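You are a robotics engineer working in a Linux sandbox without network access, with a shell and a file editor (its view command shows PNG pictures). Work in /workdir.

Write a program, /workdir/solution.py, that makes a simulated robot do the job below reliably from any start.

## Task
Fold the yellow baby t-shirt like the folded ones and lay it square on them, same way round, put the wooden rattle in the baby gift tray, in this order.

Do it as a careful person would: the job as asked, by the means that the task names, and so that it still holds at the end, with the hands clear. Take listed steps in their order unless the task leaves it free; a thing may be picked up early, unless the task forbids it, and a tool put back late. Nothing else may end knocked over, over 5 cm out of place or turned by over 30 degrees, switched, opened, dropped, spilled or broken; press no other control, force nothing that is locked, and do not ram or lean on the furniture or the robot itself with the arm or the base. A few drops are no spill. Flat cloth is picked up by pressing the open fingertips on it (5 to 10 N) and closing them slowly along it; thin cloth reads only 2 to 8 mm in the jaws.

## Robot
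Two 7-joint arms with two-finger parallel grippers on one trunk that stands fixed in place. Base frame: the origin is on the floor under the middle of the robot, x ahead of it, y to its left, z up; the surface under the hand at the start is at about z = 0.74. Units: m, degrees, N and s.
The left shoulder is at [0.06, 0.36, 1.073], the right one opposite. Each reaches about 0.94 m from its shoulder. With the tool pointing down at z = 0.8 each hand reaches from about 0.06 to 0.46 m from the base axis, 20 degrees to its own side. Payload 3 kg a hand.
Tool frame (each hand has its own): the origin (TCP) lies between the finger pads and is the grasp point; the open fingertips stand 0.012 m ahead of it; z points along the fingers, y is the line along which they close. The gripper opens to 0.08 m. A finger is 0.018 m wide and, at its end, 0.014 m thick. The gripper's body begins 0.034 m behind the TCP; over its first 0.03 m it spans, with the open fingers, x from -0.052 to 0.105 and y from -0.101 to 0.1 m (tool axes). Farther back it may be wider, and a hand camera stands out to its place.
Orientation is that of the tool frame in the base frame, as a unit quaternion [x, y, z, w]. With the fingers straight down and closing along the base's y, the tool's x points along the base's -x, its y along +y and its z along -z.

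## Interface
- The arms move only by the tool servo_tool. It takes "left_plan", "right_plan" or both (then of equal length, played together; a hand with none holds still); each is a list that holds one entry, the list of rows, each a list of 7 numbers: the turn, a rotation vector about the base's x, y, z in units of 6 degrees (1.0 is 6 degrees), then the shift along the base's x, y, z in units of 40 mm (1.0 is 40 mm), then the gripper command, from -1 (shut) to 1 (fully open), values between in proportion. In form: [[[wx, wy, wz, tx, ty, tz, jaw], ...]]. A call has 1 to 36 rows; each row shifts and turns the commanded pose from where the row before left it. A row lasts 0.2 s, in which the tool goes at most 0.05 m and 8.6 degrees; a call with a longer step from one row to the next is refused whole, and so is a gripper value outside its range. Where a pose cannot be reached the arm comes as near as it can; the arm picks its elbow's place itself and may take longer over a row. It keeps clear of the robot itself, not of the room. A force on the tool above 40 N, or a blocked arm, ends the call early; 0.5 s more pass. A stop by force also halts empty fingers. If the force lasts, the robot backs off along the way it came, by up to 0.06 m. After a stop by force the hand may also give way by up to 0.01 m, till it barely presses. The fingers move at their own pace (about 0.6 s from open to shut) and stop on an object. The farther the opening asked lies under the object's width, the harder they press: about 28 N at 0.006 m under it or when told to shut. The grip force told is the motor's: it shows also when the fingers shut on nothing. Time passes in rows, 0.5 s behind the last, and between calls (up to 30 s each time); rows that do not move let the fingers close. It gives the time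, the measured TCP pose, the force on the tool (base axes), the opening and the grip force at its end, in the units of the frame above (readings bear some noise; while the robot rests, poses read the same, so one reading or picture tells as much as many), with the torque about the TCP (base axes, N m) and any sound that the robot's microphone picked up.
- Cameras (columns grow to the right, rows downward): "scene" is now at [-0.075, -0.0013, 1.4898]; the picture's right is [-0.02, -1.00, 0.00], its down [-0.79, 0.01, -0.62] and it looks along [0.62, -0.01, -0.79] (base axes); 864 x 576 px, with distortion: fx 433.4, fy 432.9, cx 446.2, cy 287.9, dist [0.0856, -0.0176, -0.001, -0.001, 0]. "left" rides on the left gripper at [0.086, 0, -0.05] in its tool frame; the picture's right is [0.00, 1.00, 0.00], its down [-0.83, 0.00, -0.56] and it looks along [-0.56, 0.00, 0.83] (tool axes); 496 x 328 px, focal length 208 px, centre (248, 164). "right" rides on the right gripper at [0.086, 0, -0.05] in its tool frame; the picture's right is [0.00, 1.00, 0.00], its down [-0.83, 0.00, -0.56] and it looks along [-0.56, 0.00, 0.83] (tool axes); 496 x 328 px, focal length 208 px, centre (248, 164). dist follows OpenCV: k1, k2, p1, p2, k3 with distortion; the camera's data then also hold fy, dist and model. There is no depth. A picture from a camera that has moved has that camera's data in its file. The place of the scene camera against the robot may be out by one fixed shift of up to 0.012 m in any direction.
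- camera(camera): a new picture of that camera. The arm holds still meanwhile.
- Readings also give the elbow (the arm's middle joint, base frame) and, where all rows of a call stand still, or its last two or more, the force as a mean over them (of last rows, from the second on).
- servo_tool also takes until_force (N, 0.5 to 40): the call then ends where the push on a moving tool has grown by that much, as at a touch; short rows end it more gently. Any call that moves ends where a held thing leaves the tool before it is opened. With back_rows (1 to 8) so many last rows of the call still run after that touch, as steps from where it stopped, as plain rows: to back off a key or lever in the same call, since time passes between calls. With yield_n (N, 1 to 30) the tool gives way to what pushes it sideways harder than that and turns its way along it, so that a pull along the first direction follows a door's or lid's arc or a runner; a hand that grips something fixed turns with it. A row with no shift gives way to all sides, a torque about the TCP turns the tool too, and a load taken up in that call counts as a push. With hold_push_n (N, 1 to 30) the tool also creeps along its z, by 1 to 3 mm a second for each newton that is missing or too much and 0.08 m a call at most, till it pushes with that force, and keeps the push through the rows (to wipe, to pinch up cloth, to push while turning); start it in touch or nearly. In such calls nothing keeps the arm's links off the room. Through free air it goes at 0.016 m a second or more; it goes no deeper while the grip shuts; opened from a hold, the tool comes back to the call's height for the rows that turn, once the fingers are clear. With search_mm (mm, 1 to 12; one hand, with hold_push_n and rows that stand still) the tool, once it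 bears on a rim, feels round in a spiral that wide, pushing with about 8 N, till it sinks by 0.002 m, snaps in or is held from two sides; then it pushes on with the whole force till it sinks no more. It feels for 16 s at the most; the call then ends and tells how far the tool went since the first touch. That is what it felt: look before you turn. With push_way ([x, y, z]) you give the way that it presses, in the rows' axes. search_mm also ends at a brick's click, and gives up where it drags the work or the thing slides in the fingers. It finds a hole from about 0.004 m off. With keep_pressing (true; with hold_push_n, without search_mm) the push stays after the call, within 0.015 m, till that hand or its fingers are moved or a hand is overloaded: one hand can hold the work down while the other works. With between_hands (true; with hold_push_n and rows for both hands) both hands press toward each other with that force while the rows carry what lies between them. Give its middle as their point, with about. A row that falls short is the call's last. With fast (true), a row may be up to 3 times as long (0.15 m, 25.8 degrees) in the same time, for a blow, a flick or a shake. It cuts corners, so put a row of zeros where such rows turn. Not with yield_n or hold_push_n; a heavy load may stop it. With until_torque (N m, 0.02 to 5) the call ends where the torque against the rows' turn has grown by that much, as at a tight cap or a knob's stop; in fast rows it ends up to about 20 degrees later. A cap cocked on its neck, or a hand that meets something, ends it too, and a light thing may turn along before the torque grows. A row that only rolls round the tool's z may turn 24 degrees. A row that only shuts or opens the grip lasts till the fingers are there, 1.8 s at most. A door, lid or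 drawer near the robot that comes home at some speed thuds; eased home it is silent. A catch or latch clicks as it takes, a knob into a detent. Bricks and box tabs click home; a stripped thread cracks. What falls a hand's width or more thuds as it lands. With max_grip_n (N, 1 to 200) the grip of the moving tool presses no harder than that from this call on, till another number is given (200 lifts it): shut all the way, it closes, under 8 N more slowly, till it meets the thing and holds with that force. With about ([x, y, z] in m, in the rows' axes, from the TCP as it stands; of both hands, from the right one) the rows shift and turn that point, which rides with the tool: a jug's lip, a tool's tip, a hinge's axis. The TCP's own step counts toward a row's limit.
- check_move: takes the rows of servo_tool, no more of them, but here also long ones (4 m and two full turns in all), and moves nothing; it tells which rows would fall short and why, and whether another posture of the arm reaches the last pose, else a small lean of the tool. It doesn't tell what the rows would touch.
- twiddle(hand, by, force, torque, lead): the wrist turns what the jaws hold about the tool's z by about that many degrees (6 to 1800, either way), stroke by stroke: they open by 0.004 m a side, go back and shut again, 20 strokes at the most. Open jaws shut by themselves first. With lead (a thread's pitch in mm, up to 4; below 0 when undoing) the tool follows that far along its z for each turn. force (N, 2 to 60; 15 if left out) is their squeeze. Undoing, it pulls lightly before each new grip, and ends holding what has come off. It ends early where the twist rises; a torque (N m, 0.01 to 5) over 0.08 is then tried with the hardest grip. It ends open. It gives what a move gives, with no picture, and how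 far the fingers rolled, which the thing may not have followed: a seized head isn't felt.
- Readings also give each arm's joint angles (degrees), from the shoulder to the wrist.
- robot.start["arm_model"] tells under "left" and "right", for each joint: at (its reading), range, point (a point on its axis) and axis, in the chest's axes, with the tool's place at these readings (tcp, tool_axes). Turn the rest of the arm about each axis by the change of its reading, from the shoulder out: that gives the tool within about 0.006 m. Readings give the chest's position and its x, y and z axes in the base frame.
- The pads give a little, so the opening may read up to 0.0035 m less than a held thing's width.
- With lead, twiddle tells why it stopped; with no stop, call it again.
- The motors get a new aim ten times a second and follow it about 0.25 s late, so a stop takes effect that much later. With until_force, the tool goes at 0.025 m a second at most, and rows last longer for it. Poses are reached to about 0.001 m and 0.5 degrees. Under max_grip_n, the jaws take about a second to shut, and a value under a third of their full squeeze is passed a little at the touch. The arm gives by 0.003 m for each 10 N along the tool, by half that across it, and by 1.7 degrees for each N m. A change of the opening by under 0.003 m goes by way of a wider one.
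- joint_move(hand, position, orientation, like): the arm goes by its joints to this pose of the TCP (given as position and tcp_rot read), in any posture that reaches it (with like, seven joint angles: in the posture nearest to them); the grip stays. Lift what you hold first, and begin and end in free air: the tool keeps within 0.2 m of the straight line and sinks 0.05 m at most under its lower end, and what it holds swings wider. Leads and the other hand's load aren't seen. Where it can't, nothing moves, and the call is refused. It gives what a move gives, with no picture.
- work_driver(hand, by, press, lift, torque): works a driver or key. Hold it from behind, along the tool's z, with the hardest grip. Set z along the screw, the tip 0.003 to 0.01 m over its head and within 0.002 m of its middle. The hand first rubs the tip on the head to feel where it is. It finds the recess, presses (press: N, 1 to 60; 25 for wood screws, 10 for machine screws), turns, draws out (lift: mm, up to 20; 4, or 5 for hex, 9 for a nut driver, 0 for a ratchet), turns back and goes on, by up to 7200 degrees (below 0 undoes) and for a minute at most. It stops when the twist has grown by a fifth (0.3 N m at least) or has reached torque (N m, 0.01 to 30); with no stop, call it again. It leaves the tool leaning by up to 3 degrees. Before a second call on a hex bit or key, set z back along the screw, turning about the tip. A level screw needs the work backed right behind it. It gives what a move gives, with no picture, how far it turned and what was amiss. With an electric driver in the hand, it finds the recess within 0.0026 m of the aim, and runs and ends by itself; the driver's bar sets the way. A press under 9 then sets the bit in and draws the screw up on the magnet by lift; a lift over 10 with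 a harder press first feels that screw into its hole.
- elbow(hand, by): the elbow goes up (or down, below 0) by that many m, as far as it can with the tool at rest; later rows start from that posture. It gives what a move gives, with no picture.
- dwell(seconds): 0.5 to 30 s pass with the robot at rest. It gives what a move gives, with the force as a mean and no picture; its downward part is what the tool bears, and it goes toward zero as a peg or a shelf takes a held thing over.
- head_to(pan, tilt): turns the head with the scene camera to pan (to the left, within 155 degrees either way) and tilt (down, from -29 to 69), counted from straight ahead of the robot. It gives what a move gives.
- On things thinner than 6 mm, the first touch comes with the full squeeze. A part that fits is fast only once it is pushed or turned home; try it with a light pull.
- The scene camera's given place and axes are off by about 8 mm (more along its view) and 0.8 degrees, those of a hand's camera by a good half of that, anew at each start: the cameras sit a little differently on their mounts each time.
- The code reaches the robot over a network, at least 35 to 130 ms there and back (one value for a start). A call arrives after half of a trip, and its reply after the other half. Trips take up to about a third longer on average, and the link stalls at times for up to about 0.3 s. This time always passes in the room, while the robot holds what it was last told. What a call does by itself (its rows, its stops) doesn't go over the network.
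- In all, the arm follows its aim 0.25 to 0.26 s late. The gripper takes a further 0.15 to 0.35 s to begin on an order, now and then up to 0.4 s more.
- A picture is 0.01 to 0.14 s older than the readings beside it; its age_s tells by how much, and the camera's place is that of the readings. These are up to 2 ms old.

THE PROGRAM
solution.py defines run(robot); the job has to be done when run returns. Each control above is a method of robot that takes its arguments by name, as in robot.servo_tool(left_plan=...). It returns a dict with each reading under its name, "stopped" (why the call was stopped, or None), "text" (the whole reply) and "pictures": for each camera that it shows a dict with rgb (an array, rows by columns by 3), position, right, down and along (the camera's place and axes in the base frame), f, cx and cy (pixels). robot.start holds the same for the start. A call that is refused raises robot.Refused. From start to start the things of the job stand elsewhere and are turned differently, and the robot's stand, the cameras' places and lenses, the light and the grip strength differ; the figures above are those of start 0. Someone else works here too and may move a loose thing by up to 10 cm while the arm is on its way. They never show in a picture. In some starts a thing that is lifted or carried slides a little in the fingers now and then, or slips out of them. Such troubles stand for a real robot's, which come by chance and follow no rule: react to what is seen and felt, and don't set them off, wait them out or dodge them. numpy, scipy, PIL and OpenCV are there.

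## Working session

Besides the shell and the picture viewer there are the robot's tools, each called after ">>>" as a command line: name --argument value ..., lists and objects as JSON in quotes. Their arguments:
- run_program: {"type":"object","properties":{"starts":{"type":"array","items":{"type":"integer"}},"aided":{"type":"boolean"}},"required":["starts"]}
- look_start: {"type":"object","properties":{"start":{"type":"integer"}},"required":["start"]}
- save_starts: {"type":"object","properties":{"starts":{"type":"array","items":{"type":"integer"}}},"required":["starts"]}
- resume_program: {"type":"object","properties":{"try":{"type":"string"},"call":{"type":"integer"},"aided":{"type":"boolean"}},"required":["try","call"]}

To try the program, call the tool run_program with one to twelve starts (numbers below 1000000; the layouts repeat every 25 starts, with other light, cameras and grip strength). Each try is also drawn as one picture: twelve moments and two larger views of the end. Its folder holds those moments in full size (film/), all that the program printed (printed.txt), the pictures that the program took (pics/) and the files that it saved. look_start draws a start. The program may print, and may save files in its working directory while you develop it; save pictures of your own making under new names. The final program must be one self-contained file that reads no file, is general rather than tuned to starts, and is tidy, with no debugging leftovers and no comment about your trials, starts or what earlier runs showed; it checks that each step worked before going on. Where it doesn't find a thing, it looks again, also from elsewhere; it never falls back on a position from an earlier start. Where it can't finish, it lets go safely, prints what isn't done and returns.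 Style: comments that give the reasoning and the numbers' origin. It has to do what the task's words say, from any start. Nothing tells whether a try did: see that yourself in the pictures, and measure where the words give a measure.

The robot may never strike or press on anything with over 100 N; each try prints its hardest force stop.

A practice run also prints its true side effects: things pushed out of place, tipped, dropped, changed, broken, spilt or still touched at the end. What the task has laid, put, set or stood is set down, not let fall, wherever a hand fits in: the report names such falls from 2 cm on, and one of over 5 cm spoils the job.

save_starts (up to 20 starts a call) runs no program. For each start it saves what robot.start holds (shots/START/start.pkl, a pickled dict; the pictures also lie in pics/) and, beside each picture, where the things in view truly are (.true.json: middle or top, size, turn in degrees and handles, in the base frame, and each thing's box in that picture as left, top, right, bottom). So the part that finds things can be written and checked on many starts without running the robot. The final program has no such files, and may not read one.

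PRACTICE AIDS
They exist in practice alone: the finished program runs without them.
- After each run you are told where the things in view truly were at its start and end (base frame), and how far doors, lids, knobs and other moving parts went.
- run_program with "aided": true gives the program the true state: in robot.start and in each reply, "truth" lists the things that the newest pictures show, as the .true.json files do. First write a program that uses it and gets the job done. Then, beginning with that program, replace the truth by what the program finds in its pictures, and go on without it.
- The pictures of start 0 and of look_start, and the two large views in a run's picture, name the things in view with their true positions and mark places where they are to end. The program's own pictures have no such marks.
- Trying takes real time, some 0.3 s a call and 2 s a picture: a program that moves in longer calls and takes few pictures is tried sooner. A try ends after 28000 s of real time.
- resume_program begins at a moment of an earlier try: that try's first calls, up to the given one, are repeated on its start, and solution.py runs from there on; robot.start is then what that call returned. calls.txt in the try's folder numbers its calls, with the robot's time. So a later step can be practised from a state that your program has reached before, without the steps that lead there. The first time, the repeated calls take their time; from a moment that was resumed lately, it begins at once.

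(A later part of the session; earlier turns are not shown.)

```bash
cd /workdir; ls; wc -l src/*.py; cat src/a_head.py src/b_see.py
```

```text
_res.py
both.sh
e1.py
e10.py
e11.py
e12.py
e13.py
e14.py
e15.py
e16.py
e17.py
e18.py
e19.py
e2.py
e20.py
e3.py
e4.py
e5.py
e6.py
e7.py
e8.py
e9.py
ed.py
k1.py
last.sh
lg.sh
lib0.py
mk.sh
mont.py
pics
rep.py
res.py
runs
see.py
shots
sol.py
solution.py
src
start0
t1.py
t2.py
t3.py
t4.py
t5.py
t6.py
t7.py
t8.py
top.py
v
viz.py
x1.py
x2.py
  138 src/a_head.py
  311 src/b_see.py
  105 src/c_move.py
  313 src/d_job.py
   58 src/z_dev.py
  925 total
"""Fold the yellow t-shirt, lay it on the folded ones, then put the rattle in the tray.

The shirt is spread by the two corners that stick out farthest, taken by its hem and laid
face down. Its sides are folded in by the sleeves, its hem is brought up to the collar, and
the packet is carried by its fold and laid on the stack, which turns it front up.
Units are m, degrees and N, in the base frame unless said otherwise.
"""
from collections import namedtuple

import cv2
import numpy as np
from scipy import ndimage
from scipy.optimize import least_squares
from scipy.spatial import cKDTree
from scipy.spatial.transform import Rotation

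# ---- The robot, from its description.
HANDS = ("left", "right")
SIDE = {"left": 1, "right": -1}
SHOULDER = {hand: np.array([0.06, 0.36 * SIDE[hand], 1.073]) for hand in HANDS}
TABLE = 0.74
CAMERA_AT = np.array([0.086, 0.0, -0.05])   # hand camera in the tool frame
CAMERA_TILT = 34.0                          # its view against the fingers
OPEN, SHUT = 0.08, 0.0
MAX_ROWS = 36
# From arm_model: the wrist's centre lies 0.207 behind the TCP and 0.088 to the side, and upper
# arm and forearm add up to 0.72, of which 0.69 can be used without stretching the elbow.
WRIST_BACK, WRIST_SIDE, ARM_REACH = 0.207, 0.088, 0.69

# ---- The things, measured from above. A shirt's own frame has u running from the collar to
# the hem and v to the left of that; each outline is given as its left half.
SHIRT_LENGTH, SHIRT_HALF_WIDTH = 0.34, 0.127
SLEEVE_TIP, SLEEVE_HEEL, ARMPIT = (0.083, 0.2), (0.148, 0.165), (0.14, SHIRT_HALF_WIDTH)
FOLD_AT = 0.076     # side fold: half the folded ones' width, less 5 mm for the packet's spreading
COLLAR = [(0.014, 0.0), (0.011, 0.03), (0.0, 0.045)]
OPEN_HALF = COLLAR + [(0.037, 0.107), SLEEVE_TIP, SLEEVE_HEEL, ARMPIT, (SHIRT_LENGTH, SHIRT_HALF_WIDTH)]
FOLDED_HALF = COLLAR + [(0.022, FOLD_AT), (SHIRT_LENGTH, FOLD_AT)]
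# The stack's frame lies in its middle, with u towards the collar.
STACK_HALF = [(0.078, 0.0), (0.086, 0.043), (0.068, 0.076), (0.045, 0.081), (-0.07, 0.071), (-0.086, 0.055)]
STACK_LENGTH, STACK_WIDTH, STACK_HEIGHT = 0.178, 0.163, 0.045
TRAY_LENGTH, TRAY_WIDTH, TRAY_HEIGHT, TRAY_FLOOR = 0.34, 0.215, 0.022, 0.005
BALL_RADIUS, HANDLE_RADIUS, HANDLE_END = 0.02, 0.0085, 0.085    # the last from the ball's middle


class Trouble(Exception):
    """A step has not worked; the caller may look again and repeat it."""


# ------------------------------------------------------------------------------ geometry

def unit(vector):
    return vector / (np.linalg.norm(vector, axis=-1, keepdims=True) + 1e-12)


def heading(vector):
    return float(np.degrees(np.arctan2(vector[1], vector[0])))


def wrap(angle, middle=0.0, period=360.0):
    return (angle - middle + period / 2) % period - period / 2 + middle


class Frame:
    """A place and a direction on the table."""

    def __init__(self, origin, angle):
        self.origin, self.angle = np.array(origin[:2], float), float(angle)
        c, s = np.cos(np.radians(angle)), np.sin(np.radians(angle))
        self.axes = np.array([[c, s], [-s, c]])

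    def world(self, points):
        return np.asarray(points, float) @ self.axes + self.origin

    def local(self, points):
        return (np.asarray(points, float)[..., :2] - self.origin) @ self.axes.T

    def at(self, u, v, height):
        return np.append(self.world([u, v]), TABLE + height)

    def shifted(self, u, v=0.0, turn=0.0):
        return Frame(self.world([u, v]), self.angle + turn)


def whole(left, right=None):
    """Joins two half outlines to a polygon."""
    return np.array(left + [(u, -v) for u, v in reversed(right or left)])


def box(u0, u1, v0, v1):
    return np.array([(u0, v0), (u0, v1), (u1, v1), (u1, v0)])


def along(corners, closed=True, spacing=0.002):
    """Evenly spaced points on a polygon or an open line."""
    corners = np.asarray(corners, float)
    if closed:
        corners = np.vstack([corners, corners[:1]])
    run = np.append(0, np.cumsum(np.linalg.norm(np.diff(corners, axis=0), axis=1)))
    at = np.arange(0, run[-1], spacing)
    return np.column_stack([np.interp(at, run, corners[:, k]) for k in (0, 1)])


def fit_outline(model, outline, frame):
    """Moves the model's points onto the outline; gives the frame and the share that fits."""
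    tree = cKDTree(outline)
    for tolerance in np.geomspace(0.03, 0.004, 30):
        gap, index = tree.query(frame.world(model))
        weight = 1 / (1 + (gap / tolerance) ** 2) ** 2
        middle, target = np.average(model, 0, weight), np.average(outline[index], 0, weight)
        moment = ((model - middle) * weight[:, None]).T @ (outline[index] - target)
        angle = heading([np.trace(moment), moment[0, 1] - moment[1, 0]])
        frame = Frame(target, angle).shifted(*-middle)
    return frame, float(np.mean(tree.query(frame.world(model))[0] < 0.008))


def pointing(yaw=0.0, pitch=0.0, roll=0.0):
    """Fingers down. At yaw 0 they close along y with the camera on the robot's side; pitch
    swings their tips away from the camera's side, roll to the left of that."""
    return Rotation.from_euler("ZYX", [yaw, -pitch, roll], degrees=True) * Rotation.from_quat([0, 1, 0, 0])


def overreach(hand, position, rotation):
    axis = rotation.apply([0, 0, 1])
    flange = position - WRIST_BACK * axis - SHOULDER[hand]
    depth = flange @ axis
    return np.hypot(depth, np.linalg.norm(flange - depth * axis) - WRIST_SIDE) - ARM_REACH


def lean_to_reach(hand, position, rotation):
    """Leans the tool away from its shoulder as far as the reach asks; gives it and the lean."""
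    axis = unit(np.cross(position - SHOULDER[hand], [0, 0, 1]))
    for lean in range(31):
        leant = Rotation.from_rotvec(axis * lean, degrees=True) * rotation
        if overreach(hand, position, leant) <= 0:
            break
    return leant, lean


# -------------------------------------------------------------------------------- seeing

class Picture:
    """A picture with its camera's pose; mount is a small turn and shift in the camera's axes."""

    def __init__(self, data, mount=np.zeros(6)):
        self.data = data
        axes = np.column_stack([data["right"], data["down"], data["along"]])
        self.axes = axes @ Rotation.from_rotvec(mount[:3]).as_matrix()
        self.position = np.asarray(data["position"]) + axes @ mount[3:]

    def pixels(self, points):
        seen = (points - self.position) @ self.axes
        depth = np.maximum(seen[..., 2], 1e-3)
        x, y = seen[..., 0] / depth, seen[..., 1] / depth
        if self.data.get("dist") is not None:
            k1, k2, p1, p2, k3 = self.data["dist"]
            r2 = np.minimum(x * x + y * y, 3.0)     # the polynomial only holds inside the picture
            gain = 1 + r2 * (k1 + r2 * (k2 + r2 * k3))
            x, y = (x * gain + 2 * p1 * x * y + p2 * (r2 + 2 * x * x),
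                    y * gain + 2 * p2 * x * y + p1 * (r2 + 2 * y * y))
        return self.data["cx"] + self.data["f"] * x, self.data["cy"] + self.data.get("fy", self.data["f"]) * y

    def hits(self, rays, z):
        """Where rays, given in the camera's axes, meet the level z."""
        rays = rays @ self.axes.T
        return (self.position + rays * ((z - self.position[2]) / rays[:, 2:]))[:, :2]


class Map:
    """A picture redrawn as a plan of the level that lies `height` over the table.

    Rows run along x and columns along y. Colours are logarithms of ratios to the table's own
    colour in the same picture, which takes out the light and the camera's cast.
    """

    def __init__(self, picture, height, middle, half, cell=0.001, wood=None):
        self.picture, self.cell = picture, cell
        half = np.broadcast_to(half, 2)
        self.corner = np.asarray(middle[:2]) - half
        self.points = self.world(np.moveaxis(np.indices((2 * half / cell).astype(int)), 0, -1))
        rgb, self.valid = self.sample(self.points, TABLE + height)
        if wood is None:        # most of what lies in reach before the robot is bare table
            colours, seen = self.sample(np.moveaxis(np.mgrid[0.38:0.95:0.01, -0.5:0.4:0.01], 0, -1), TABLE)
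            if seen.sum() < 100:
                raise Trouble("the table is not in the picture")
            wood = np.median(colours[seen], axis=0)
        self.wood = wood
        red, green, blue = np.moveaxis(np.log((rgb + 4) / (wood + 4)), -1, 0)
        self.redness, self.yellowness, self.brightness = (
            np.where(self.valid, layer, 0).astype(np.float32) for layer in (red - green, green - blue, green))

    def sample(self, points, z):
        x, y = self.picture.pixels(np.dstack([points, np.full(points.shape[:2], z)]))
        image = np.asarray(self.picture.data["rgb"], np.float32)
        valid = (x >= 0) & (x <= image.shape[1] - 1) & (y >= 0) & (y <= image.shape[0] - 1)
        return cv2.remap(image, x.astype(np.float32), y.astype(np.float32), cv2.INTER_LINEAR), valid

    def world(self, cells):
        return self.corner + np.asarray(cells) * self.cell

    def read(self, layer, points):
        cells = np.moveaxis((np.asarray(points) - self.corner) / self.cell, -1, 0)
        return ndimage.map_coordinates(np.asarray(layer, np.float32), cells, order=1)

    def blur(self, layer, size):
        return cv2.GaussianBlur(layer, (0, 0), size / self.cell)

    def morph(self, mask, operation, size):
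        kernel = cv2.getStructuringElement(cv2.MORPH_ELLIPSE, (2 * round(size / self.cell / 2) + 1,) * 2)
        return cv2.morphologyEx(mask.astype(np.uint8), operation, kernel) > 0

    def fill(self, polygon):
        cells = np.round((polygon - self.corner) / self.cell)[:, ::-1].astype(np.int32)
        return cv2.fillPoly(np.zeros(self.valid.shape, np.uint8), [cells], 1) > 0

    def area(self, mask):
        return mask.sum() * self.cell ** 2

    def largest(self, mask, weight=None):
        labels, count = ndimage.label(mask)
        if not count:
            return mask
        sizes = ndimage.sum(mask if weight is None else weight, labels, range(1, count + 1))
        return ndimage.binary_fill_holes(labels == 1 + np.argmax(sizes))

    def patches(self, mask, least, most):
        labels, count = ndimage.label(ndimage.binary_fill_holes(mask))
        return [labels == label for label in range(1, count + 1) if least < self.area(labels == label) < most]

    def outline(self, mask):
        contours, _ = cv2.findContours(mask.astype(np.uint8), cv2.RETR_EXTERNAL, cv2.CHAIN_APPROX_NONE)
        points = self.world(max(contours, key=len)[:, 0, ::-1])
        return along(ndimage.gaussian_filter1d(points, 1.5, axis=0, mode="wrap"), spacing=0.001)

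    def yellow(self):
        """The shirt is 0.32 yellower than the table, no redder and much brighter; pale wood
        is at most 0.2 yellower, and redder."""
        yellowness, redness = self.blur(self.yellowness, 0.001), self.blur(self.redness, 0.002)
        mask = (yellowness - 1.5 * np.maximum(redness, 0) > 0.18) & (redness > -0.17) & (self.brightness > -0.6)
        mask = self.morph(self.morph(mask, cv2.MORPH_OPEN, 0.004), cv2.MORPH_CLOSE, 0.006)
        return self.largest(mask, (yellowness > 0.25) & (self.brightness > 0))


class Cloth:
    """The yellow shirt as a map shows it."""

    def __init__(self, plan, mask=None):
        self.plan, self.mask = plan, plan.yellow() if mask is None else mask
        self.area = plan.area(self.mask)
        if self.area < 0.008:       # even in a heap it covers three times as much
            raise Trouble("the yellow shirt is not in view")
        self.points = plan.points[self.mask]
        self.outline = plan.outline(self.mask)
        self.middle = (self.outline.min(0) + self.outline.max(0)) / 2

    def covers(self, polygon):
        return float(self.mask[self.plan.fill(polygon)].mean())

    def outside(self, polygon, margin):
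        """The area of cloth that lies more than the margin outside the polygon."""
        return self.plan.area(self.mask & ~self.plan.morph(self.plan.fill(polygon), cv2.MORPH_DILATE, 2 * margin))

    def edge(self, frame, width=0.016):
        """How far the cloth runs on along the frame's u, in a lane as wide as a finger."""
        steps = np.arange(0, 0.4, 0.001)
        lanes = np.stack(np.meshgrid(steps, np.linspace(-width / 2, width / 2, 9)), -1)
        return float(np.median(steps[np.argmax(self.plan.read(self.mask, frame.world(lanes)) < 0.5, axis=1)]))

    def flower(self):
        """The middle of the white print on the front (0.06 across), or None."""
        inner = self.plan.morph(self.mask, cv2.MORPH_ERODE, 0.008)
        white = self.plan.largest(inner & (self.plan.blur(self.plan.yellowness, 0.002) < 0)
                                  & (self.plan.brightness > np.median(self.plan.brightness[self.mask])))
        return self.plan.points[white].mean(0) if self.plan.area(white) > 0.0008 else None


def fit_mount(pictures):
    """Finds how a hand camera sits on its mount, from pictures taken at one spot with the hand
    turned: only the true mount puts each detail at the same place in all of them."""
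    first = Picture(pictures[0])
    level = TABLE + 0.015       # details lie between the table and the top of the things on it
    plans = [Map(Picture(data), level - TABLE, first.position + [0.08, 0, 0], (0.2, 0.3), 0.002) for data in pictures]
    greys = [np.clip(128 + 200 * (plan.blur(plan.brightness, 0.002) - plan.blur(plan.brightness, 0.02)), 0, 255)
             .astype(np.uint8) for plan in plans]
    pairs = []
    for other in range(1, len(plans)):
        both = plans[0].morph(plans[0].valid & plans[other].valid, cv2.MORPH_ERODE, 0.06)
        start = cv2.goodFeaturesToTrack(greys[0], 200, 0.02, 6, mask=both.astype(np.uint8), blockSize=7)
        if start is None:
            continue
        end, found, _ = cv2.calcOpticalFlowPyrLK(greys[0], greys[other], start, None, winSize=(17, 17), maxLevel=2)
        back, _, _ = cv2.calcOpticalFlowPyrLK(greys[other], greys[0], end, None, winSize=(17, 17), maxLevel=2)
        good = ((found > 0) & (np.linalg.norm(back - start, axis=2) < 0.3)
                & (np.linalg.norm(end - start, axis=2) < 10))[:, 0]
        pairs.append([(pictures[k], (np.column_stack([plans[k].world(cells[good, 0, ::-1]), np.full(good.sum(), level)])
                                     - plans[k].picture.position) @ plans[k].picture.axes)
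                      for k, cells in ((0, start), (other, end))])
    spread = np.array([0.008] * 3 + [0.004] * 3)    # the mounts' stated error, in rad and m

    def misfit(scaled):
        gaps = [Picture(a, scaled * spread).hits(rays_a, level) - Picture(b, scaled * spread).hits(rays_b, level)
                for (a, rays_a), (b, rays_b) in pairs]
        return np.concatenate([gap.ravel() / 0.001 for gap in gaps] + [scaled])

    rough = least_squares(misfit, np.zeros(6), loss="soft_l1").x
    return least_squares(misfit, rough, loss="cauchy").x * spread


def find_stack(plan):
    """The frame of the top folded shirt, which is 0.28 less red than the table and brighter."""
    green = (plan.blur(plan.redness, 0.0015) < -0.16) & (plan.brightness > -0.15) & (np.abs(plan.yellowness) < 0.2)
    model, fits = along(whole(STACK_HALF)), []
    for mask in plan.patches(plan.morph(green, cv2.MORPH_OPEN, 0.012), *np.multiply((0.6, 1.25), STACK_LENGTH * STACK_WIDTH)):
        middle, outline = plan.points[mask].mean(0), plan.outline(mask)
        # Its print sits off the middle, away from the collar.
        white = plan.largest(plan.morph(mask, cv2.MORPH_ERODE, 0.02) & ~green, plan.brightness)
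        angles = [heading(middle - plan.points[white].mean(0))] if plan.area(white) > 0.0005 else range(0, 360, 30)
        fits += [fit_outline(model, outline, Frame(middle, angle)) for angle in angles]
    frame, share = max(fits, key=lambda fit: fit[1], default=(None, 0))
    if share < 0.6:
        raise Trouble("the folded shirts are not in view")
    return frame


def find_tray(plan, stack):
    """The frame of the tray round the stack: its rim shows as a thin bright line."""
    ridge = np.clip(plan.blur(plan.brightness, 0.0015) - plan.blur(plan.brightness, 0.006), -0.15, 0.15)
    u, v = TRAY_LENGTH / 2 - 0.003, TRAY_WIDTH / 2 - 0.003      # the middle of the rim
    rim = along(box(-u, u, -v, v), spacing=0.008)
    shifts = np.mgrid[-0.08:0.0801:0.002, -0.026:0.0261:0.002].reshape(2, -1).T
    fits = []
    for turn in np.arange(-8, 8.1, 1.0):
        frame = stack.shifted(0, 0, turn)
        scores = plan.read(ridge, frame.world(rim + shifts[:, None])).mean(1)
        fits.append((scores.max(), frame.shifted(*shifts[scores.argmax()])))
    score, frame = max(fits, key=lambda fit: fit[0])
    if score < 0.03:
        raise Trouble("the tray is not in view")
    return frame


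def find_rattle(plan):
    """The rattle's frame: the ball's middle, with u along the handle. The band round the ball
    is 0.26 redder and 0.29 less yellow than the table; roses are bluer, red paint is darker."""
    redness, yellowness = plan.blur(plan.redness, 0.0015), plan.blur(plan.yellowness, 0.0015)
    pink = ((redness > 0.08) & (redness < 0.45) & (redness - yellowness > 0.25) & (redness + yellowness > -0.2)
            & (yellowness < -0.05) & (plan.brightness > -0.35))
    wood = np.clip(plan.brightness + 2 * plan.redness + np.maximum(plan.yellowness, 0), -0.3, 0.9)
    grid = np.mgrid[-0.032:0.098:0.002, -0.031:0.032:0.002].reshape(2, -1).T
    depth = np.minimum(np.linalg.norm(grid, axis=1) - BALL_RADIUS - 0.002, np.hypot(
        grid[:, 0] - np.clip(grid[:, 0], 0, HANDLE_END - HANDLE_RADIUS), grid[:, 1]) - HANDLE_RADIUS)
    grid, depth = grid[depth < 0.008], depth[depth < 0.008]
    parts = [np.where(depth < 0, 1 / np.sum(part & (depth < 0)), -1 / np.sum(part & (depth >= 0))) * part
             for part in (grid[:, 0] < 0.028, grid[:, 0] >= 0.028)]

    def contrasts(frame):
        # The handle slopes down to the table, so the map shows its end nearer to the camera.
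        points, eye = frame.world(grid), plan.picture.position
        sunk = (BALL_RADIUS - HANDLE_RADIUS) * np.maximum(grid[:, :1], 0) / HANDLE_END
        return np.array(parts) @ plan.read(wood, points + (eye[:2] - points) * sunk / (eye[2] - TABLE))

    fits = []
    for band in plan.patches(plan.morph(pink, cv2.MORPH_CLOSE, 0.008), 0.00008, 0.0015):    # about 0.04 by 0.012
        frame = max((Frame(plan.points[band].mean(0), angle) for angle in range(0, 360, 5)),
                    key=lambda f: contrasts(f).sum())
        for step in (0.004, 0.004, 0.002, 0.002, 0.002, 0.001, 0.001, 0.001):
            frame = max((frame.shifted(u * step, v * step, turn * step * 1000) for u in (-1, 0, 1)
                         for v in (-1, 0, 1) for turn in (-1, 0, 1)), key=lambda f: contrasts(f).sum())
        fits.append((contrasts(frame).min(), frame))
    score, frame = max(fits, key=lambda fit: fit[0], default=(0, None))
    if score < 0.15:
        raise Trouble("the rattle is not in view")
    return frame


Corner = namedtuple("Corner", "origin angle inward")


def far_corners(cloth):
    """Pairs of sharp corners of a heap, those far apart first. Each corner is a frame on the spot
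    to pinch, whose v runs along the corner's straighter edge."""
    outline = cloth.outline
    ahead, behind = (unit(np.roll(outline, shift, 0) - outline) for shift in (-14, 14))
    inward = unit(ahead + behind)
    bend = 180 - np.degrees(np.arccos(np.clip(np.sum(ahead * behind, 1), -1, 1)))
    bend *= cloth.plan.read(cloth.mask, outline + 0.006 * inward) > 0.5
    corners = []
    for k in np.flatnonzero((bend == ndimage.maximum_filter1d(bend, 31, mode="wrap")) & (bend > 20)):
        edges = []
        for way in (1, -1):
            run = outline[(k + way * np.arange(5, 50)) % len(outline)]
            _, spread, axes = np.linalg.svd(run - run.mean(0), full_matrices=False)
            yaw = wrap(heading(axes[0]) + 90, 0, 180)
            edges.append((spread[1] / spread[0] + abs(yaw) / 900, yaw))     # of equals, the lesser turn
        corners.append((Corner(outline[k] + 0.018 * inward[k], min(edges)[1], heading(inward[k])), min(bend[k], 75)))
    pairs = [(np.linalg.norm(a.origin - b.origin) + 0.0008 * (bend_a + bend_b), a, b)
             for a, bend_a in corners for b, bend_b in corners if a.origin[1] > b.origin[1]]
    return [{"left": a, "right": b} for _, a, b in sorted(pairs, key=lambda pair: -pair[0])]


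def find_hem(cloth):
    """The shirt's frame as its hem gives it, or None: a straight edge of the body's width
    between two square corners."""
    u, v = SHIRT_LENGTH, SHIRT_HALF_WIDTH
    model = along([(u - 0.08, v), (u, v), (u, -v), (u - 0.08, -v)], closed=False, spacing=0.004)
    fits = []
    for angle in range(0, 360, 20):
        frame = Frame(cloth.points.mean(0), angle)
        frame, share = fit_outline(model, cloth.outline, frame.shifted(cloth.edge(frame, 0.1) - u))
        if cloth.covers(frame.world(box(u - 0.08, u, -v, v))) > 0.85:
            fits.append((share, frame))
    share, frame = max(fits, key=lambda fit: fit[0], default=(0, None))
    return frame if share > 0.7 else None


def choose_bench(plan, cloth, tray):
    """Where to lay the shirt out, collar towards the robot: on bare table, with room for the
    hands beside the sleeves, and with the hem in reach of both arms."""
    yellowness, redness, brightness = (plan.blur(layer, 0.006) for layer in (plan.yellowness, plan.redness, plan.brightness))
    shirt = plan.morph(cloth.mask, cv2.MORPH_DILATE, 0.05)
    # The floor is 0.24 less yellow than the table; the table's near edge runs across the view.
    floor = np.median(yellowness[:, np.abs(plan.points[0, :, 1]) < 0.25], axis=1) < -0.1
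    near_edge = plan.points[floor & (plan.points[:, 0, 0] < cloth.middle[0]), 0, 0].max(initial=plan.corner[0]) + 0.015
    things = (np.abs(yellowness) > 0.16) | (np.abs(redness) > 0.14) | (np.abs(brightness - plan.blur(brightness, 0.03)) > 0.3)
    things &= ~shirt & (plan.points[..., 0] > near_edge + 0.1)
    things |= plan.fill(tray.world(box(-TRAY_LENGTH / 2, TRAY_LENGTH / 2, -TRAY_WIDTH / 2, TRAY_WIDTH / 2)))
    room = (ndimage.distance_transform_edt(~things) - ndimage.distance_transform_edt(things)) * plan.cell
    room = room.astype(np.float32)
    outline = along(whole(OPEN_HALF), spacing=0.01)
    footprint = np.vstack([outline, outline * (1, 0.6), outline * (1, 0.2)])
    hands = np.array([(0.17, 0.265), (0.17, -0.265)])       # the grippers' outer ends, pinching the cuffs

    def cost(frame):
        stretch = max(overreach(hand, frame.at(SHIRT_LENGTH, SIDE[hand] * FOLD_AT, 0.015), pointing(frame.angle - 90 * SIDE[hand], 15)) for hand in HANDS)
        cramp = 0.29 - min(np.linalg.norm(frame.origin - SHOULDER[hand][:2]) for hand in HANDS)
        lacks = (2 * (0.03 - plan.read(room, frame.world(footprint)).min()),
                 -plan.read(room, frame.world(hands)).min(),
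                 2 * (near_edge + 0.025 - frame.origin[0]),
                 stretch + 0.01, 2 * cramp)
        return sum(max(lack, 0) ** 2 for lack in lacks) + (frame.angle / 1200) ** 2 + ((frame.origin[0] - 0.36) / 8) ** 2 + (frame.origin[1] / 40) ** 2

    best = min((Frame((x, y), 0) for x in np.arange(0.26, 0.46, 0.04) for y in np.arange(-0.4, 0.41, 0.02)), key=cost)
    for step in (0.02, 0.01, 0.01, 0.01, 0.005, 0.005):
        best = min((best.shifted(u * step, v * step, turn * step * 300) for u in (-1, 0, 1)
                    for v in (-1, 0, 1) for turn in (-1, 0, 1)), key=cost)
    if plan.read(room, best.world(footprint)).min() < 0:
        raise Trouble("there is no room on the table to fold the shirt")
    return best
```

```bash
cd /workdir; cat src/c_move.py src/d_job.py
```

```text
# -------------------------------------------------------------------------------- moving

# What is left out stays as it is. step is the way a row (0.2 s) goes at most, rows their least number.
Goal = namedtuple("Goal", "position rotation opening step rows", defaults=(None, None, None, 0.04, 1))


class Arms:
    """Moves the hands along legs, each a dict of Goals by hand, and keeps the latest readings."""

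    def __init__(self, robot):
        self.robot, self.reading = robot, robot.start
        self.opening = dict.fromkeys(HANDS, OPEN)

    def call(self, control, **arguments):
        try:
            reply = getattr(self.robot, control)(**arguments)
        except self.robot.Refused as refusal:
            raise Trouble(f"{control} was refused: {refusal}") from None
        if "left_position" in reply:
            self.reading = reply
        return reply

    def position(self, hand):
        return np.array(self.reading[hand + "_position"])

    def rotation(self, hand):
        return Rotation.from_quat(self.reading[hand + "_tcp_rot"])

    def width(self, hand):
        return self.reading[hand + "_grip_width"]

    def holds(self, hand):
        """Empty jaws read 0, and a single layer of cloth over 0.001."""
        return self.opening[hand] == SHUT and self.width(hand) > 0.0008

    def move(self, *legs, **options):
        hands = [hand for hand in HANDS if any(hand in leg for leg in legs)]
        now = {hand: Goal(self.position(hand), self.rotation(hand), self.opening[hand]) for hand in hands}
        rows = {hand: [] for hand in hands}
        for leg in legs:
            changes, count = {}, 1
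            for hand in hands:
                last, asked = now[hand], leg.get(hand, Goal())
                goal = Goal(*(old if new is None else new for old, new in zip(last, asked)))
                if asked.position is not None:
                    goal = goal._replace(rotation=lean_to_reach(hand, goal.position, goal.rotation)[0])
                turn = (goal.rotation * last.rotation.inv()).as_rotvec(degrees=True)
                shift = goal.position - last.position
                count = max(count, goal.rows, np.linalg.norm(shift) / goal.step, np.linalg.norm(turn) / 7.5)
                now[hand], changes[hand] = goal, np.append(turn / 6, shift / 0.04)
            count = int(np.ceil(count))
            for hand in hands:
                rows[hand] += [(changes[hand] / count).tolist() + [2 * now[hand].opening / OPEN - 1]] * count
        for first in range(0, len(rows[hands[0]]), MAX_ROWS):
            held = [hand for hand in hands if self.holds(hand)]
            plans = {hand: rows[hand][first:first + MAX_ROWS] for hand in hands}
            reply = self.call("servo_tool", **{hand + "_plan": [plans[hand]] for hand in hands}, **options)
            for hand in hands:
                self.opening[hand] = (plans[hand][-1][6] + 1) * OPEN / 2
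            if any(self.opening[hand] == SHUT and not self.holds(hand) for hand in held):
                raise Trouble("a hand has lost its hold")
            if reply["stopped"] and "as was asked" in reply["stopped"]:
                return True
            if reply["stopped"]:
                raise Trouble(reply["stopped"])
        if "hold_push_n" not in options:
            for hand in hands:
                if np.linalg.norm(self.position(hand) - now[hand].position) > 0.02:
                    raise Trouble(f"the {hand} hand has not got to its goal")
        return False

    def lift(self, hands, height):
        """Straight up, for those that are lower."""
        leg = {hand: Goal(np.append(self.position(hand)[:2], TABLE + height))
               for hand in hands if self.position(hand)[2] < TABLE + height - 0.02}
        if leg:
            self.move(leg)

    def park(self, *hands):
        """Takes empty hands up and out to the side, out of the cameras' and each other's way."""
        hands = hands or HANDS
        spots = {hand: np.array([0.45, 0.5 * SIDE[hand], TABLE + 0.3]) for hand in hands}
        away = [hand for hand in hands if np.linalg.norm(self.position(hand) - spots[hand]) > 0.02]
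        if away:
            self.lift(away, 0.16)
            self.move({hand: Goal((self.position(hand) * 2 + spots[hand]) / 3) for hand in away},
                      {hand: Goal(spots[hand], pointing(), OPEN) for hand in away})
        for hand in hands:
            if abs(self.reading[hand + "_joint angles"][2]) > 60:       # the elbow has swung round
                self.call("joint_move", hand=hand, position=spots[hand].tolist(),
                          orientation=pointing().as_quat().tolist(), like=[0, -20, 0, 148, 0, 52, 0])

    def let_go(self):
        """Lowers what is still held till it lies, opens the hands and takes them away."""
        for hand in HANDS:
            if self.holds(hand) and self.position(hand)[2] > TABLE + 0.1:
                self.move({hand: Goal(np.append(self.position(hand)[:2], TABLE + 0.1), step=0.03)
                           for hand in HANDS if self.holds(hand)})
            if self.holds(hand):
                self.move({hand: Goal(np.append(self.position(hand)[:2], TABLE + 0.02), step=0.005)}, until_force=3)
        self.move({hand: Goal(opening=max(self.width(hand) + 0.012, 0.03) if self.width(hand) < 0.06 else OPEN, rows=3)
                   for hand in HANDS})
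        self.park()


# ------------------------------------------------------------------------------- the job

class Job:
    def __init__(self, robot):
        self.arms = Arms(robot)
        self.mounts = {camera: np.zeros(6) for camera in HANDS + ("scene",)}
        self.stack = self.tray = self.bench = self.wood = None

    # ---- Looking.

    def picture(self, camera):
        return Picture(self.arms.call("camera", camera=camera)["pictures"][camera], self.mounts[camera])

    def overview(self, height):
        # The table's colour is kept from the first view, since later the arms may hide most of it.
        plan = Map(self.picture("scene"), height, (0.56, 0.0), (0.44, 0.7), 0.002, self.wood)
        self.wood = plan.wood
        return plan

    @staticmethod
    def camera_over(place, height, rotation):
        return Goal(np.append(place[:2], TABLE + height) - rotation.apply(CAMERA_AT), rotation, OPEN)

    def from_above(self, hand, place, yaw=0.0):
        """A hand's picture from 0.4 m over a place, which takes in the whole shirt. The camera
        looks straight down where the arm's reach allows, else ahead from nearer by."""
        self.arms.park(*(other for other in HANDS if other != hand))
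        for slant in range(0, 41, 5):
            spot = Frame(place, yaw).world([-0.4 * np.tan(np.radians(slant / 2)), 0])
            goal = self.camera_over(spot, 0.4, pointing(yaw, slant - CAMERA_TILT))
            if overreach(hand, goal.position, goal.rotation) < 0:
                break
        self.arms.lift([hand], 0.12)
        self.arms.move({hand: goal}, {hand: Goal()})
        return self.picture(hand)

    def see_cloth(self, place, height=0.008):
        # 0.035 ahead of the middle, where the fingers hide none of it.
        picture = self.from_above("right", np.asarray(place) + (0.035, 0))
        return Cloth(Map(picture, height, place, 0.3))

    def see_stack(self):
        self.arms.park()
        plan = self.overview(STACK_HEIGHT)
        rough = find_stack(plan)
        picture = self.from_above("left", rough.origin)
        self.stack = find_stack(Map(picture, STACK_HEIGHT - 0.005, rough.origin, 0.25))
        self.tray = find_tray(Map(picture, TRAY_HEIGHT, self.stack.origin, 0.3), self.stack)
        # Turn the scene camera's view so that it shows the stack where the hand's camera does.
        seen, true = (unit(frame.at(0, 0, STACK_HEIGHT) - plan.picture.position) for frame in (rough, self.stack))
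        self.mounts["scene"] = self.mounts["scene"] + np.append(np.cross(seen, true) @ plan.picture.axes, np.zeros(3))

    def survey(self):
        """Calibrates the hand cameras, and finds the tray and the room to work in."""
        pictures = {hand: [] for hand in HANDS}
        self.arms.lift(HANDS, 0.25)
        for yaw, slant in ((0, 0), (60, 0), (-60, 0), (0, 30)):
            self.arms.move({hand: self.camera_over((0.45, 0.28 * SIDE[hand]), 0.4, pointing(yaw, slant - CAMERA_TILT))
                            for hand in HANDS}, {"left": Goal()})
            for hand in HANDS:
                pictures[hand].append(self.picture(hand).data)
        for hand in HANDS:
            self.mounts[hand] = fit_mount(pictures[hand])
        self.arms.call("head_to", pan=-3, tilt=52)
        self.see_stack()
        self.arms.park()
        plan = self.overview(0)
        self.bench = choose_bench(plan, Cloth(plan), self.tray)

    # ---- Handling cloth.

    def pinch(self, spots, opening, height=0.023):
        """Pinches cloth at (place, rotation) by hand. Bare table stops the TCP 0.012 over it, so
        the last centimetre is gone by force."""
        def over(level, step):
            return {hand: Goal(np.append(place, TABLE + level), rotation, opening, step)
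                    for hand, (place, rotation) in spots.items()}

        if len(spots) == 2:     # turn the hands while they are still well apart
            self.arms.move({hand: goal._replace(position=goal.position + (-0.03, 0.12 * SIDE[hand], 0))
                            for hand, goal in over(height + 0.16, 0.04).items()})
        self.arms.move(over(height + 0.1, 0.04))
        self.arms.move(over(height + 0.04, 0.04), over(height + 0.012, 0.015))
        self.arms.move(over(height, 0.015))
        still = {hand: Goal(rows=2) for hand in spots}
        self.arms.move(still, {hand: Goal(opening=SHUT) for hand in spots}, still, hold_push_n=8, max_grip_n=7)
        if not all(self.arms.holds(hand) for hand in spots):
            raise Trouble("the fingers have not caught the cloth")

    def spread(self, place):
        """Takes the heap by its two farthest corners, stretches it and draws it out on the table."""
        plans = [Map(self.from_above("right", place + (shift, 0)), 0.006, place, 0.3) for shift in (0.04, -0.08)]
        # Only what is yellow from both sides lies low; high folds shift with the view.
        cloth = Cloth(plans[0], plans[0].largest(plans[0].yellow() & plans[1].yellow()))
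        corners = far_corners(cloth)[0]
        spots = {}
        for hand, corner in corners.items():
            corner = Frame(corner.origin, corner.angle)
            inward = np.sign(corner.local(cloth.points.mean(0)))
            # An open finger reaches 0.034 from the TCP, and has to miss the tray's rim.
            while np.all(np.abs(self.tray.local(corner.world([0, -0.034 * inward[1]])))
                         < (TRAY_LENGTH / 2 + 0.008, TRAY_WIDTH / 2 + 0.008)):
                corner = corner.shifted(0, 0.002 * inward[1])
            spots[hand] = corner.origin, pointing(corner.angle, 8 * inward[0])
        self.pinch(spots, 0.04)

        middle = (spots["left"][0] + spots["right"][0]) / 2

        def raised(left, right, step):
            return {hand: Goal(np.append(middle + 1.15 * (spots[hand][0] - middle), TABLE + height),
                               pointing(corners[hand].angle), step=step) for hand, height in zip(HANDS, (left, right))}

        # Each corner is turned to open towards the other hand, so that the cloth is not wrung.
        yaws = {hand: np.clip(corner.angle + wrap(self.bench.angle - 90 * SIDE[hand] - corner.inward), -75, 75)
                for hand, corner in corners.items()}

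        def abreast(u, half, height, step=0.03):
            return {hand: Goal(self.bench.at(u, SIDE[hand] * half, height),
                               pointing(yaws[hand], 0, -5 * SIDE[hand]), step=step) for hand in HANDS}

        # Lifted slack and lopsided, whatever lies across the line between the hands slides off it.
        self.arms.move(raised(0.08, 0.11, 0.02), raised(0.23, 0.39, 0.03), abreast(0.14, 0.145, 0.36))
        self.arms.move(abreast(0.14, 0.21, 0.36, 0.005), until_force=3, max_grip_n=15)
        half = np.linalg.norm(self.arms.position("left") - self.arms.position("right")) / 2 - 0.008
        self.arms.move(abreast(0.03, half, 0.29), abreast(0.07, half, 0.24), abreast(0.27, half, 0.06),
                       abreast(0.3, half, 0.03, 0.02))
        self.arms.move({hand: Goal(opening=0.04, rows=2) for hand in HANDS}, abreast(0.3, half, 0.16))

    def turn_over(self, cloth, frame):
        """Takes the hem's corners and lays the shirt flat on the bench, on its other side."""
        hem, half = self.pinch_end(cloth, frame, SHIRT_LENGTH, 0.023)
        towards = self.bench if abs(wrap(frame.angle - self.bench.angle)) > 90 else self.bench.shifted(0.41, 0, 180)

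        def pair(u, height, step=0.035):
            return self.pair(towards, u, height, step, half + 0.002)

        self.arms.move(self.pair(hem, -0.02, 0.06, half=half), pair(0.2, 0.24), pair(0.15, 0.37), pair(0.0, 0.37))
        self.picture("scene")
        self.arms.move(pair(-0.03, 0.34), pair(0.02, 0.28), pair(0.26, 0.06), pair(0.322, 0.024, 0.02))
        self.arms.move({hand: Goal(opening=0.016, rows=2) for hand in HANDS}, pair(0.355, 0.021, 0.012), pair(0.34, 0.16))
        return towards

    @staticmethod
    def sleeve(frame, side):
        """The frame of a sleeve: the middle of its cuff, with u pointing out of it."""
        cuff = np.subtract(SLEEVE_HEEL, SLEEVE_TIP)
        return frame.shifted(*(SLEEVE_TIP + cuff / 2) * (1, side), side * (90 + heading(cuff)))

    def short_sleeves(self, cloth, frame):
        self.cover = [cloth.covers(self.sleeve(frame, side).world(box(-0.03, -0.004, -0.03, 0.03))) for side in (1, -1)]
        return [side for side in (1, -1) if cloth.covers(self.sleeve(frame, side).world(box(-0.03, -0.004, -0.03, 0.03))) < 0.75]

    def brush_out(self, sleeve):
        """Pushes a sleeve open that lies folded on top, with the fingertips just over the body's two layers."""
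        hand = min(HANDS, key=lambda hand: np.linalg.norm(sleeve.origin - SHOULDER[hand][:2]))
        rotation = pointing(wrap(sleeve.angle, 0, 180))
        self.arms.park(*(other for other in HANDS if other != hand))
        self.arms.move({hand: Goal(sleeve.at(-0.11, 0, 0.12), rotation, 0.012)})
        self.arms.move({hand: Goal(sleeve.at(-0.11, 0, 0.03))})
        self.arms.move({hand: Goal(sleeve.at(-0.105, 0, 0.018), step=0.01)}, {hand: Goal(sleeve.at(0.01, 0, 0.018), step=0.012)},
                       {hand: Goal(sleeve.at(0.01, 0, 0.12))})

    def flatten(self):
        place = Cloth(self.overview(0.01)).middle
        for _ in range(3):
            cloth = self.see_cloth(place)
            frame = find_hem(cloth)
            if frame:
                break
            self.spread(cloth.middle)
            place = self.bench.world([0.2, 0])
        else:
            raise Trouble("the shirt's hem does not come to light")
        for _ in range(5):
            cloth, frame = self.see_shirt(self.turn_over(cloth, frame), [])
            short = self.short_sleeves(cloth, frame)
            for side in short:
                self.brush_out(self.sleeve(frame, side))
            if short:
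                cloth, frame = self.see_shirt(frame, [])
            if cloth.flower() is None and not self.short_sleeves(cloth, frame):
                return cloth, frame
        raise Trouble("the shirt does not come to lie open")

    def see_shirt(self, frame, folded):
        """The laid out shirt and its frame, with the given hands' sides folded in."""
        cloth = self.see_cloth(frame.world([SHIRT_LENGTH / 2, 0]))
        shape = whole(*(FOLDED_HALF if hand in folded else OPEN_HALF for hand in HANDS))
        return cloth, fit_outline(along(shape), cloth.outline, frame)[0]

    def fold_side(self, which, cloth, frame):
        """Carries a cuff to its mirror image in the fold line; the whole side turns over with it."""
        hand, side = "right", SIDE[which]
        cuff = np.subtract(SLEEVE_HEEL, SLEEVE_TIP)
        slant = -heading(cuff)
        sleeve = frame.shifted(*(SLEEVE_TIP + cuff / 2) * (1, side), side * (90 - slant)).shifted(-0.05)
        edge = cloth.edge(sleeve)
        start, held = frame.local(sleeve.world([[edge - 0.006, 0], [edge - 0.021, 0]]))
        end = np.array([held[0] - 0.004, side * (2 * FOLD_AT + 0.004) - held[1]])
        self.arms.park(*(other for other in HANDS if other != hand))
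        self.pinch({hand: (frame.world(start), pointing(frame.angle - side * slant))}, 0.03)

        low = 0.025 if which == "right" else 0.029

        def way(share, height, opening=None, step=0.02):
            turned = min(share, 1)
            return {hand: Goal(frame.at(*(start + share * (end - start)), height),
                               pointing(frame.angle + side * slant * (2 * turned - 1), 0, 8 * side * turned), opening, step)}

        self.arms.move(way(0.08, 0.04), way(0.3, 0.068), way(0.55, 0.07), way(0.85, 0.045), way(1, low + 0.002))
        self.arms.move({hand: Goal(opening=0.012, rows=2)}, way(1.2, low, step=0.012), way(1.2, 0.14, step=0.04))

    @staticmethod
    def pair(frame, u, height, step=0.025, half=0.063, opening=None, lean=0.0):
        """Both hands side by side, closing along u. Back to back, with their cameras outward and
        leaning apart, they come near enough to each other for the folded shirt's width."""
        way = 1 if abs(wrap(frame.angle)) < 90 else -1
        apart = np.degrees(np.arcsin((0.121 - half) / WRIST_BACK))
        across = np.clip(40 * frame.origin[1], -5, 5)       # the arm that reaches across leans more
        return {hand: Goal(frame.at(u, way * SIDE[hand] * half, height),
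                           pointing(wrap(frame.angle, 0, 180) - 90 * SIDE[hand], max(apart - SIDE[hand] * across, 0), SIDE[hand] * lean),
                           opening, step) for hand in HANDS}

    def pinch_end(self, cloth, frame, u, height):
        """Pinches both corners of the far end, which lies about at u. Gives the frame of that end."""
        inside = frame.shifted(u - 0.025)
        left, right = (cloth.edge(inside.shifted(0, 0, turn)) for turn in (90, -90))
        inside, half = inside.shifted(-0.01, (left - right) / 2), max((left + right) / 2 - 0.014, 0.058)
        spots, ends = {}, []
        for hand, goal in self.pair(inside, 0, 0, half=half).items():
            lane = Frame(goal.position, frame.angle)
            ends.append(cloth.edge(lane, 0.012))
            spots[hand] = lane.world([ends[-1] - 0.007, 0]), goal.rotation
        self.pinch(spots, 0.032, height)
        return inside.shifted(np.mean(ends)), half

    def fold_up(self, cloth, frame):
        """Brings the hem to the collar."""
        hem, half = self.pinch_end(cloth, frame, SHIRT_LENGTH, 0.023)
        # High enough to pass over the sleeves, and ending with a pull that takes up the slack.
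        def pair(frame, u, height, step=0.025):
            return self.pair(frame, u, height, step, min(half + 0.002, 0.074))

        self.arms.move(self.pair(hem, -0.025, 0.05, half=half), pair(frame, 0.26, 0.11), pair(frame, 0.16, 0.115),
                       pair(frame, 0.06, 0.06), pair(frame, 0.025, 0.032))
        self.picture("scene")
        self.arms.move({hand: Goal(opening=0.02, rows=2) for hand in HANDS}, pair(frame, 0.0, 0.037, 0.012),
                       self.pair(frame, 0.01, 0.16, 0.04, 0.08))

    def carry(self, frame):
        """Lifts the packet by its fold, which holds all its layers, and draws it onto the stack
        collar first, so that the side that lay below comes to lie on top."""
        self.see_stack()
        cloth = self.see_cloth(frame.world([0.09, 0]), 0.015)
        frame, _ = fit_outline(along([(0.04, 0.078), (0.17, 0.078), (0.17, -0.078), (0.04, -0.078)], closed=False), cloth.outline, frame)
        fold, half = self.pinch_end(cloth, frame, 0.17, 0.027)

        def pair(frame, u, height, step=0.025):
            return self.pair(frame, u, height, step, half)

        self.arms.move(pair(fold, -0.025, 0.06), pair(fold, -0.11, 0.18), pair(fold, -0.11, 0.27), pair(self.stack, 0.09, 0.27))
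        self.arms.move(pair(self.stack, 0.085, 0.22), pair(self.stack, 0.045, 0.18), pair(self.stack, -0.04, 0.1),
                       pair(self.stack, -0.066, 0.072, 0.015))
        self.arms.move({hand: Goal(opening=0.03, rows=2) for hand in HANDS}, pair(self.stack, -0.08, 0.082, 0.01),
                       pair(self.stack, -0.08, 0.16))

    def shirt(self):
        cloth, frame = self.flatten()
        folded = []
        for hand in ("right", "left"):
            self.fold_side(hand, cloth, frame)
            folded.append(hand)
            cloth, frame = self.see_shirt(frame, folded)
        self.fold_up(cloth, frame)
        self.carry(frame)
        self.from_above("left", self.stack.origin)

    # ---- The rattle.

    def rattle(self):
        hand = "left"
        self.arms.park()
        rattle = find_rattle(self.overview(BALL_RADIUS))
        for height in (0.16, 0.08):
            yaw = wrap(rattle.angle, -45, 180)
            self.arms.move({hand: Goal(rattle.at(0.036, 0, height), pointing(yaw), OPEN)}, {hand: Goal()})
            rattle = find_rattle(Map(self.picture(hand), BALL_RADIUS, rattle.origin, 0.2))
        yaw = wrap(rattle.angle, yaw, 180)
        self.arms.move({hand: Goal(rattle.at(0.036, 0, 0.045), pointing(yaw), 0.045, 0.02)})
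        self.arms.move({hand: Goal(rattle.at(0.036, 0, 0.021), pointing(yaw), step=0.005)}, until_force=4)
        self.arms.move({hand: Goal(opening=SHUT)}, {hand: Goal(rows=2)})
        if not 0.01 < self.arms.width(hand) < 0.045:
            raise Trouble("the fingers have not caught the rattle")
        free = -np.sign(self.tray.local(self.stack.origin)[0])
        turn = wrap(self.tray.angle + 90, -90, 180) - yaw
        spot = Frame(self.tray.world([free * 0.125, 0]), rattle.angle + turn)
        self.arms.move({hand: Goal(rattle.at(0.036, 0, 0.14), step=0.03)},
                       {hand: Goal(spot.at(0, 0, 0.14), pointing(yaw + turn), step=0.03)},
                       {hand: Goal(spot.at(0, 0, 0.05), step=0.02)})
        self.arms.move({hand: Goal(spot.at(0, 0, TRAY_FLOOR + 0.016), step=0.004)}, until_force=3)
        self.arms.move({hand: Goal(opening=self.arms.width(hand) + 0.014, rows=3)}, {hand: Goal(spot.at(0, 0, 0.16), step=0.02)})
        self.from_above("left", self.tray.origin)
        self.arms.park()


def run(robot):
    job = Job(robot)
    try:
        job.survey()
        job.shirt()
    except Trouble as trouble:
        print("Not done:", trouble)
        job.arms.let_go()
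```

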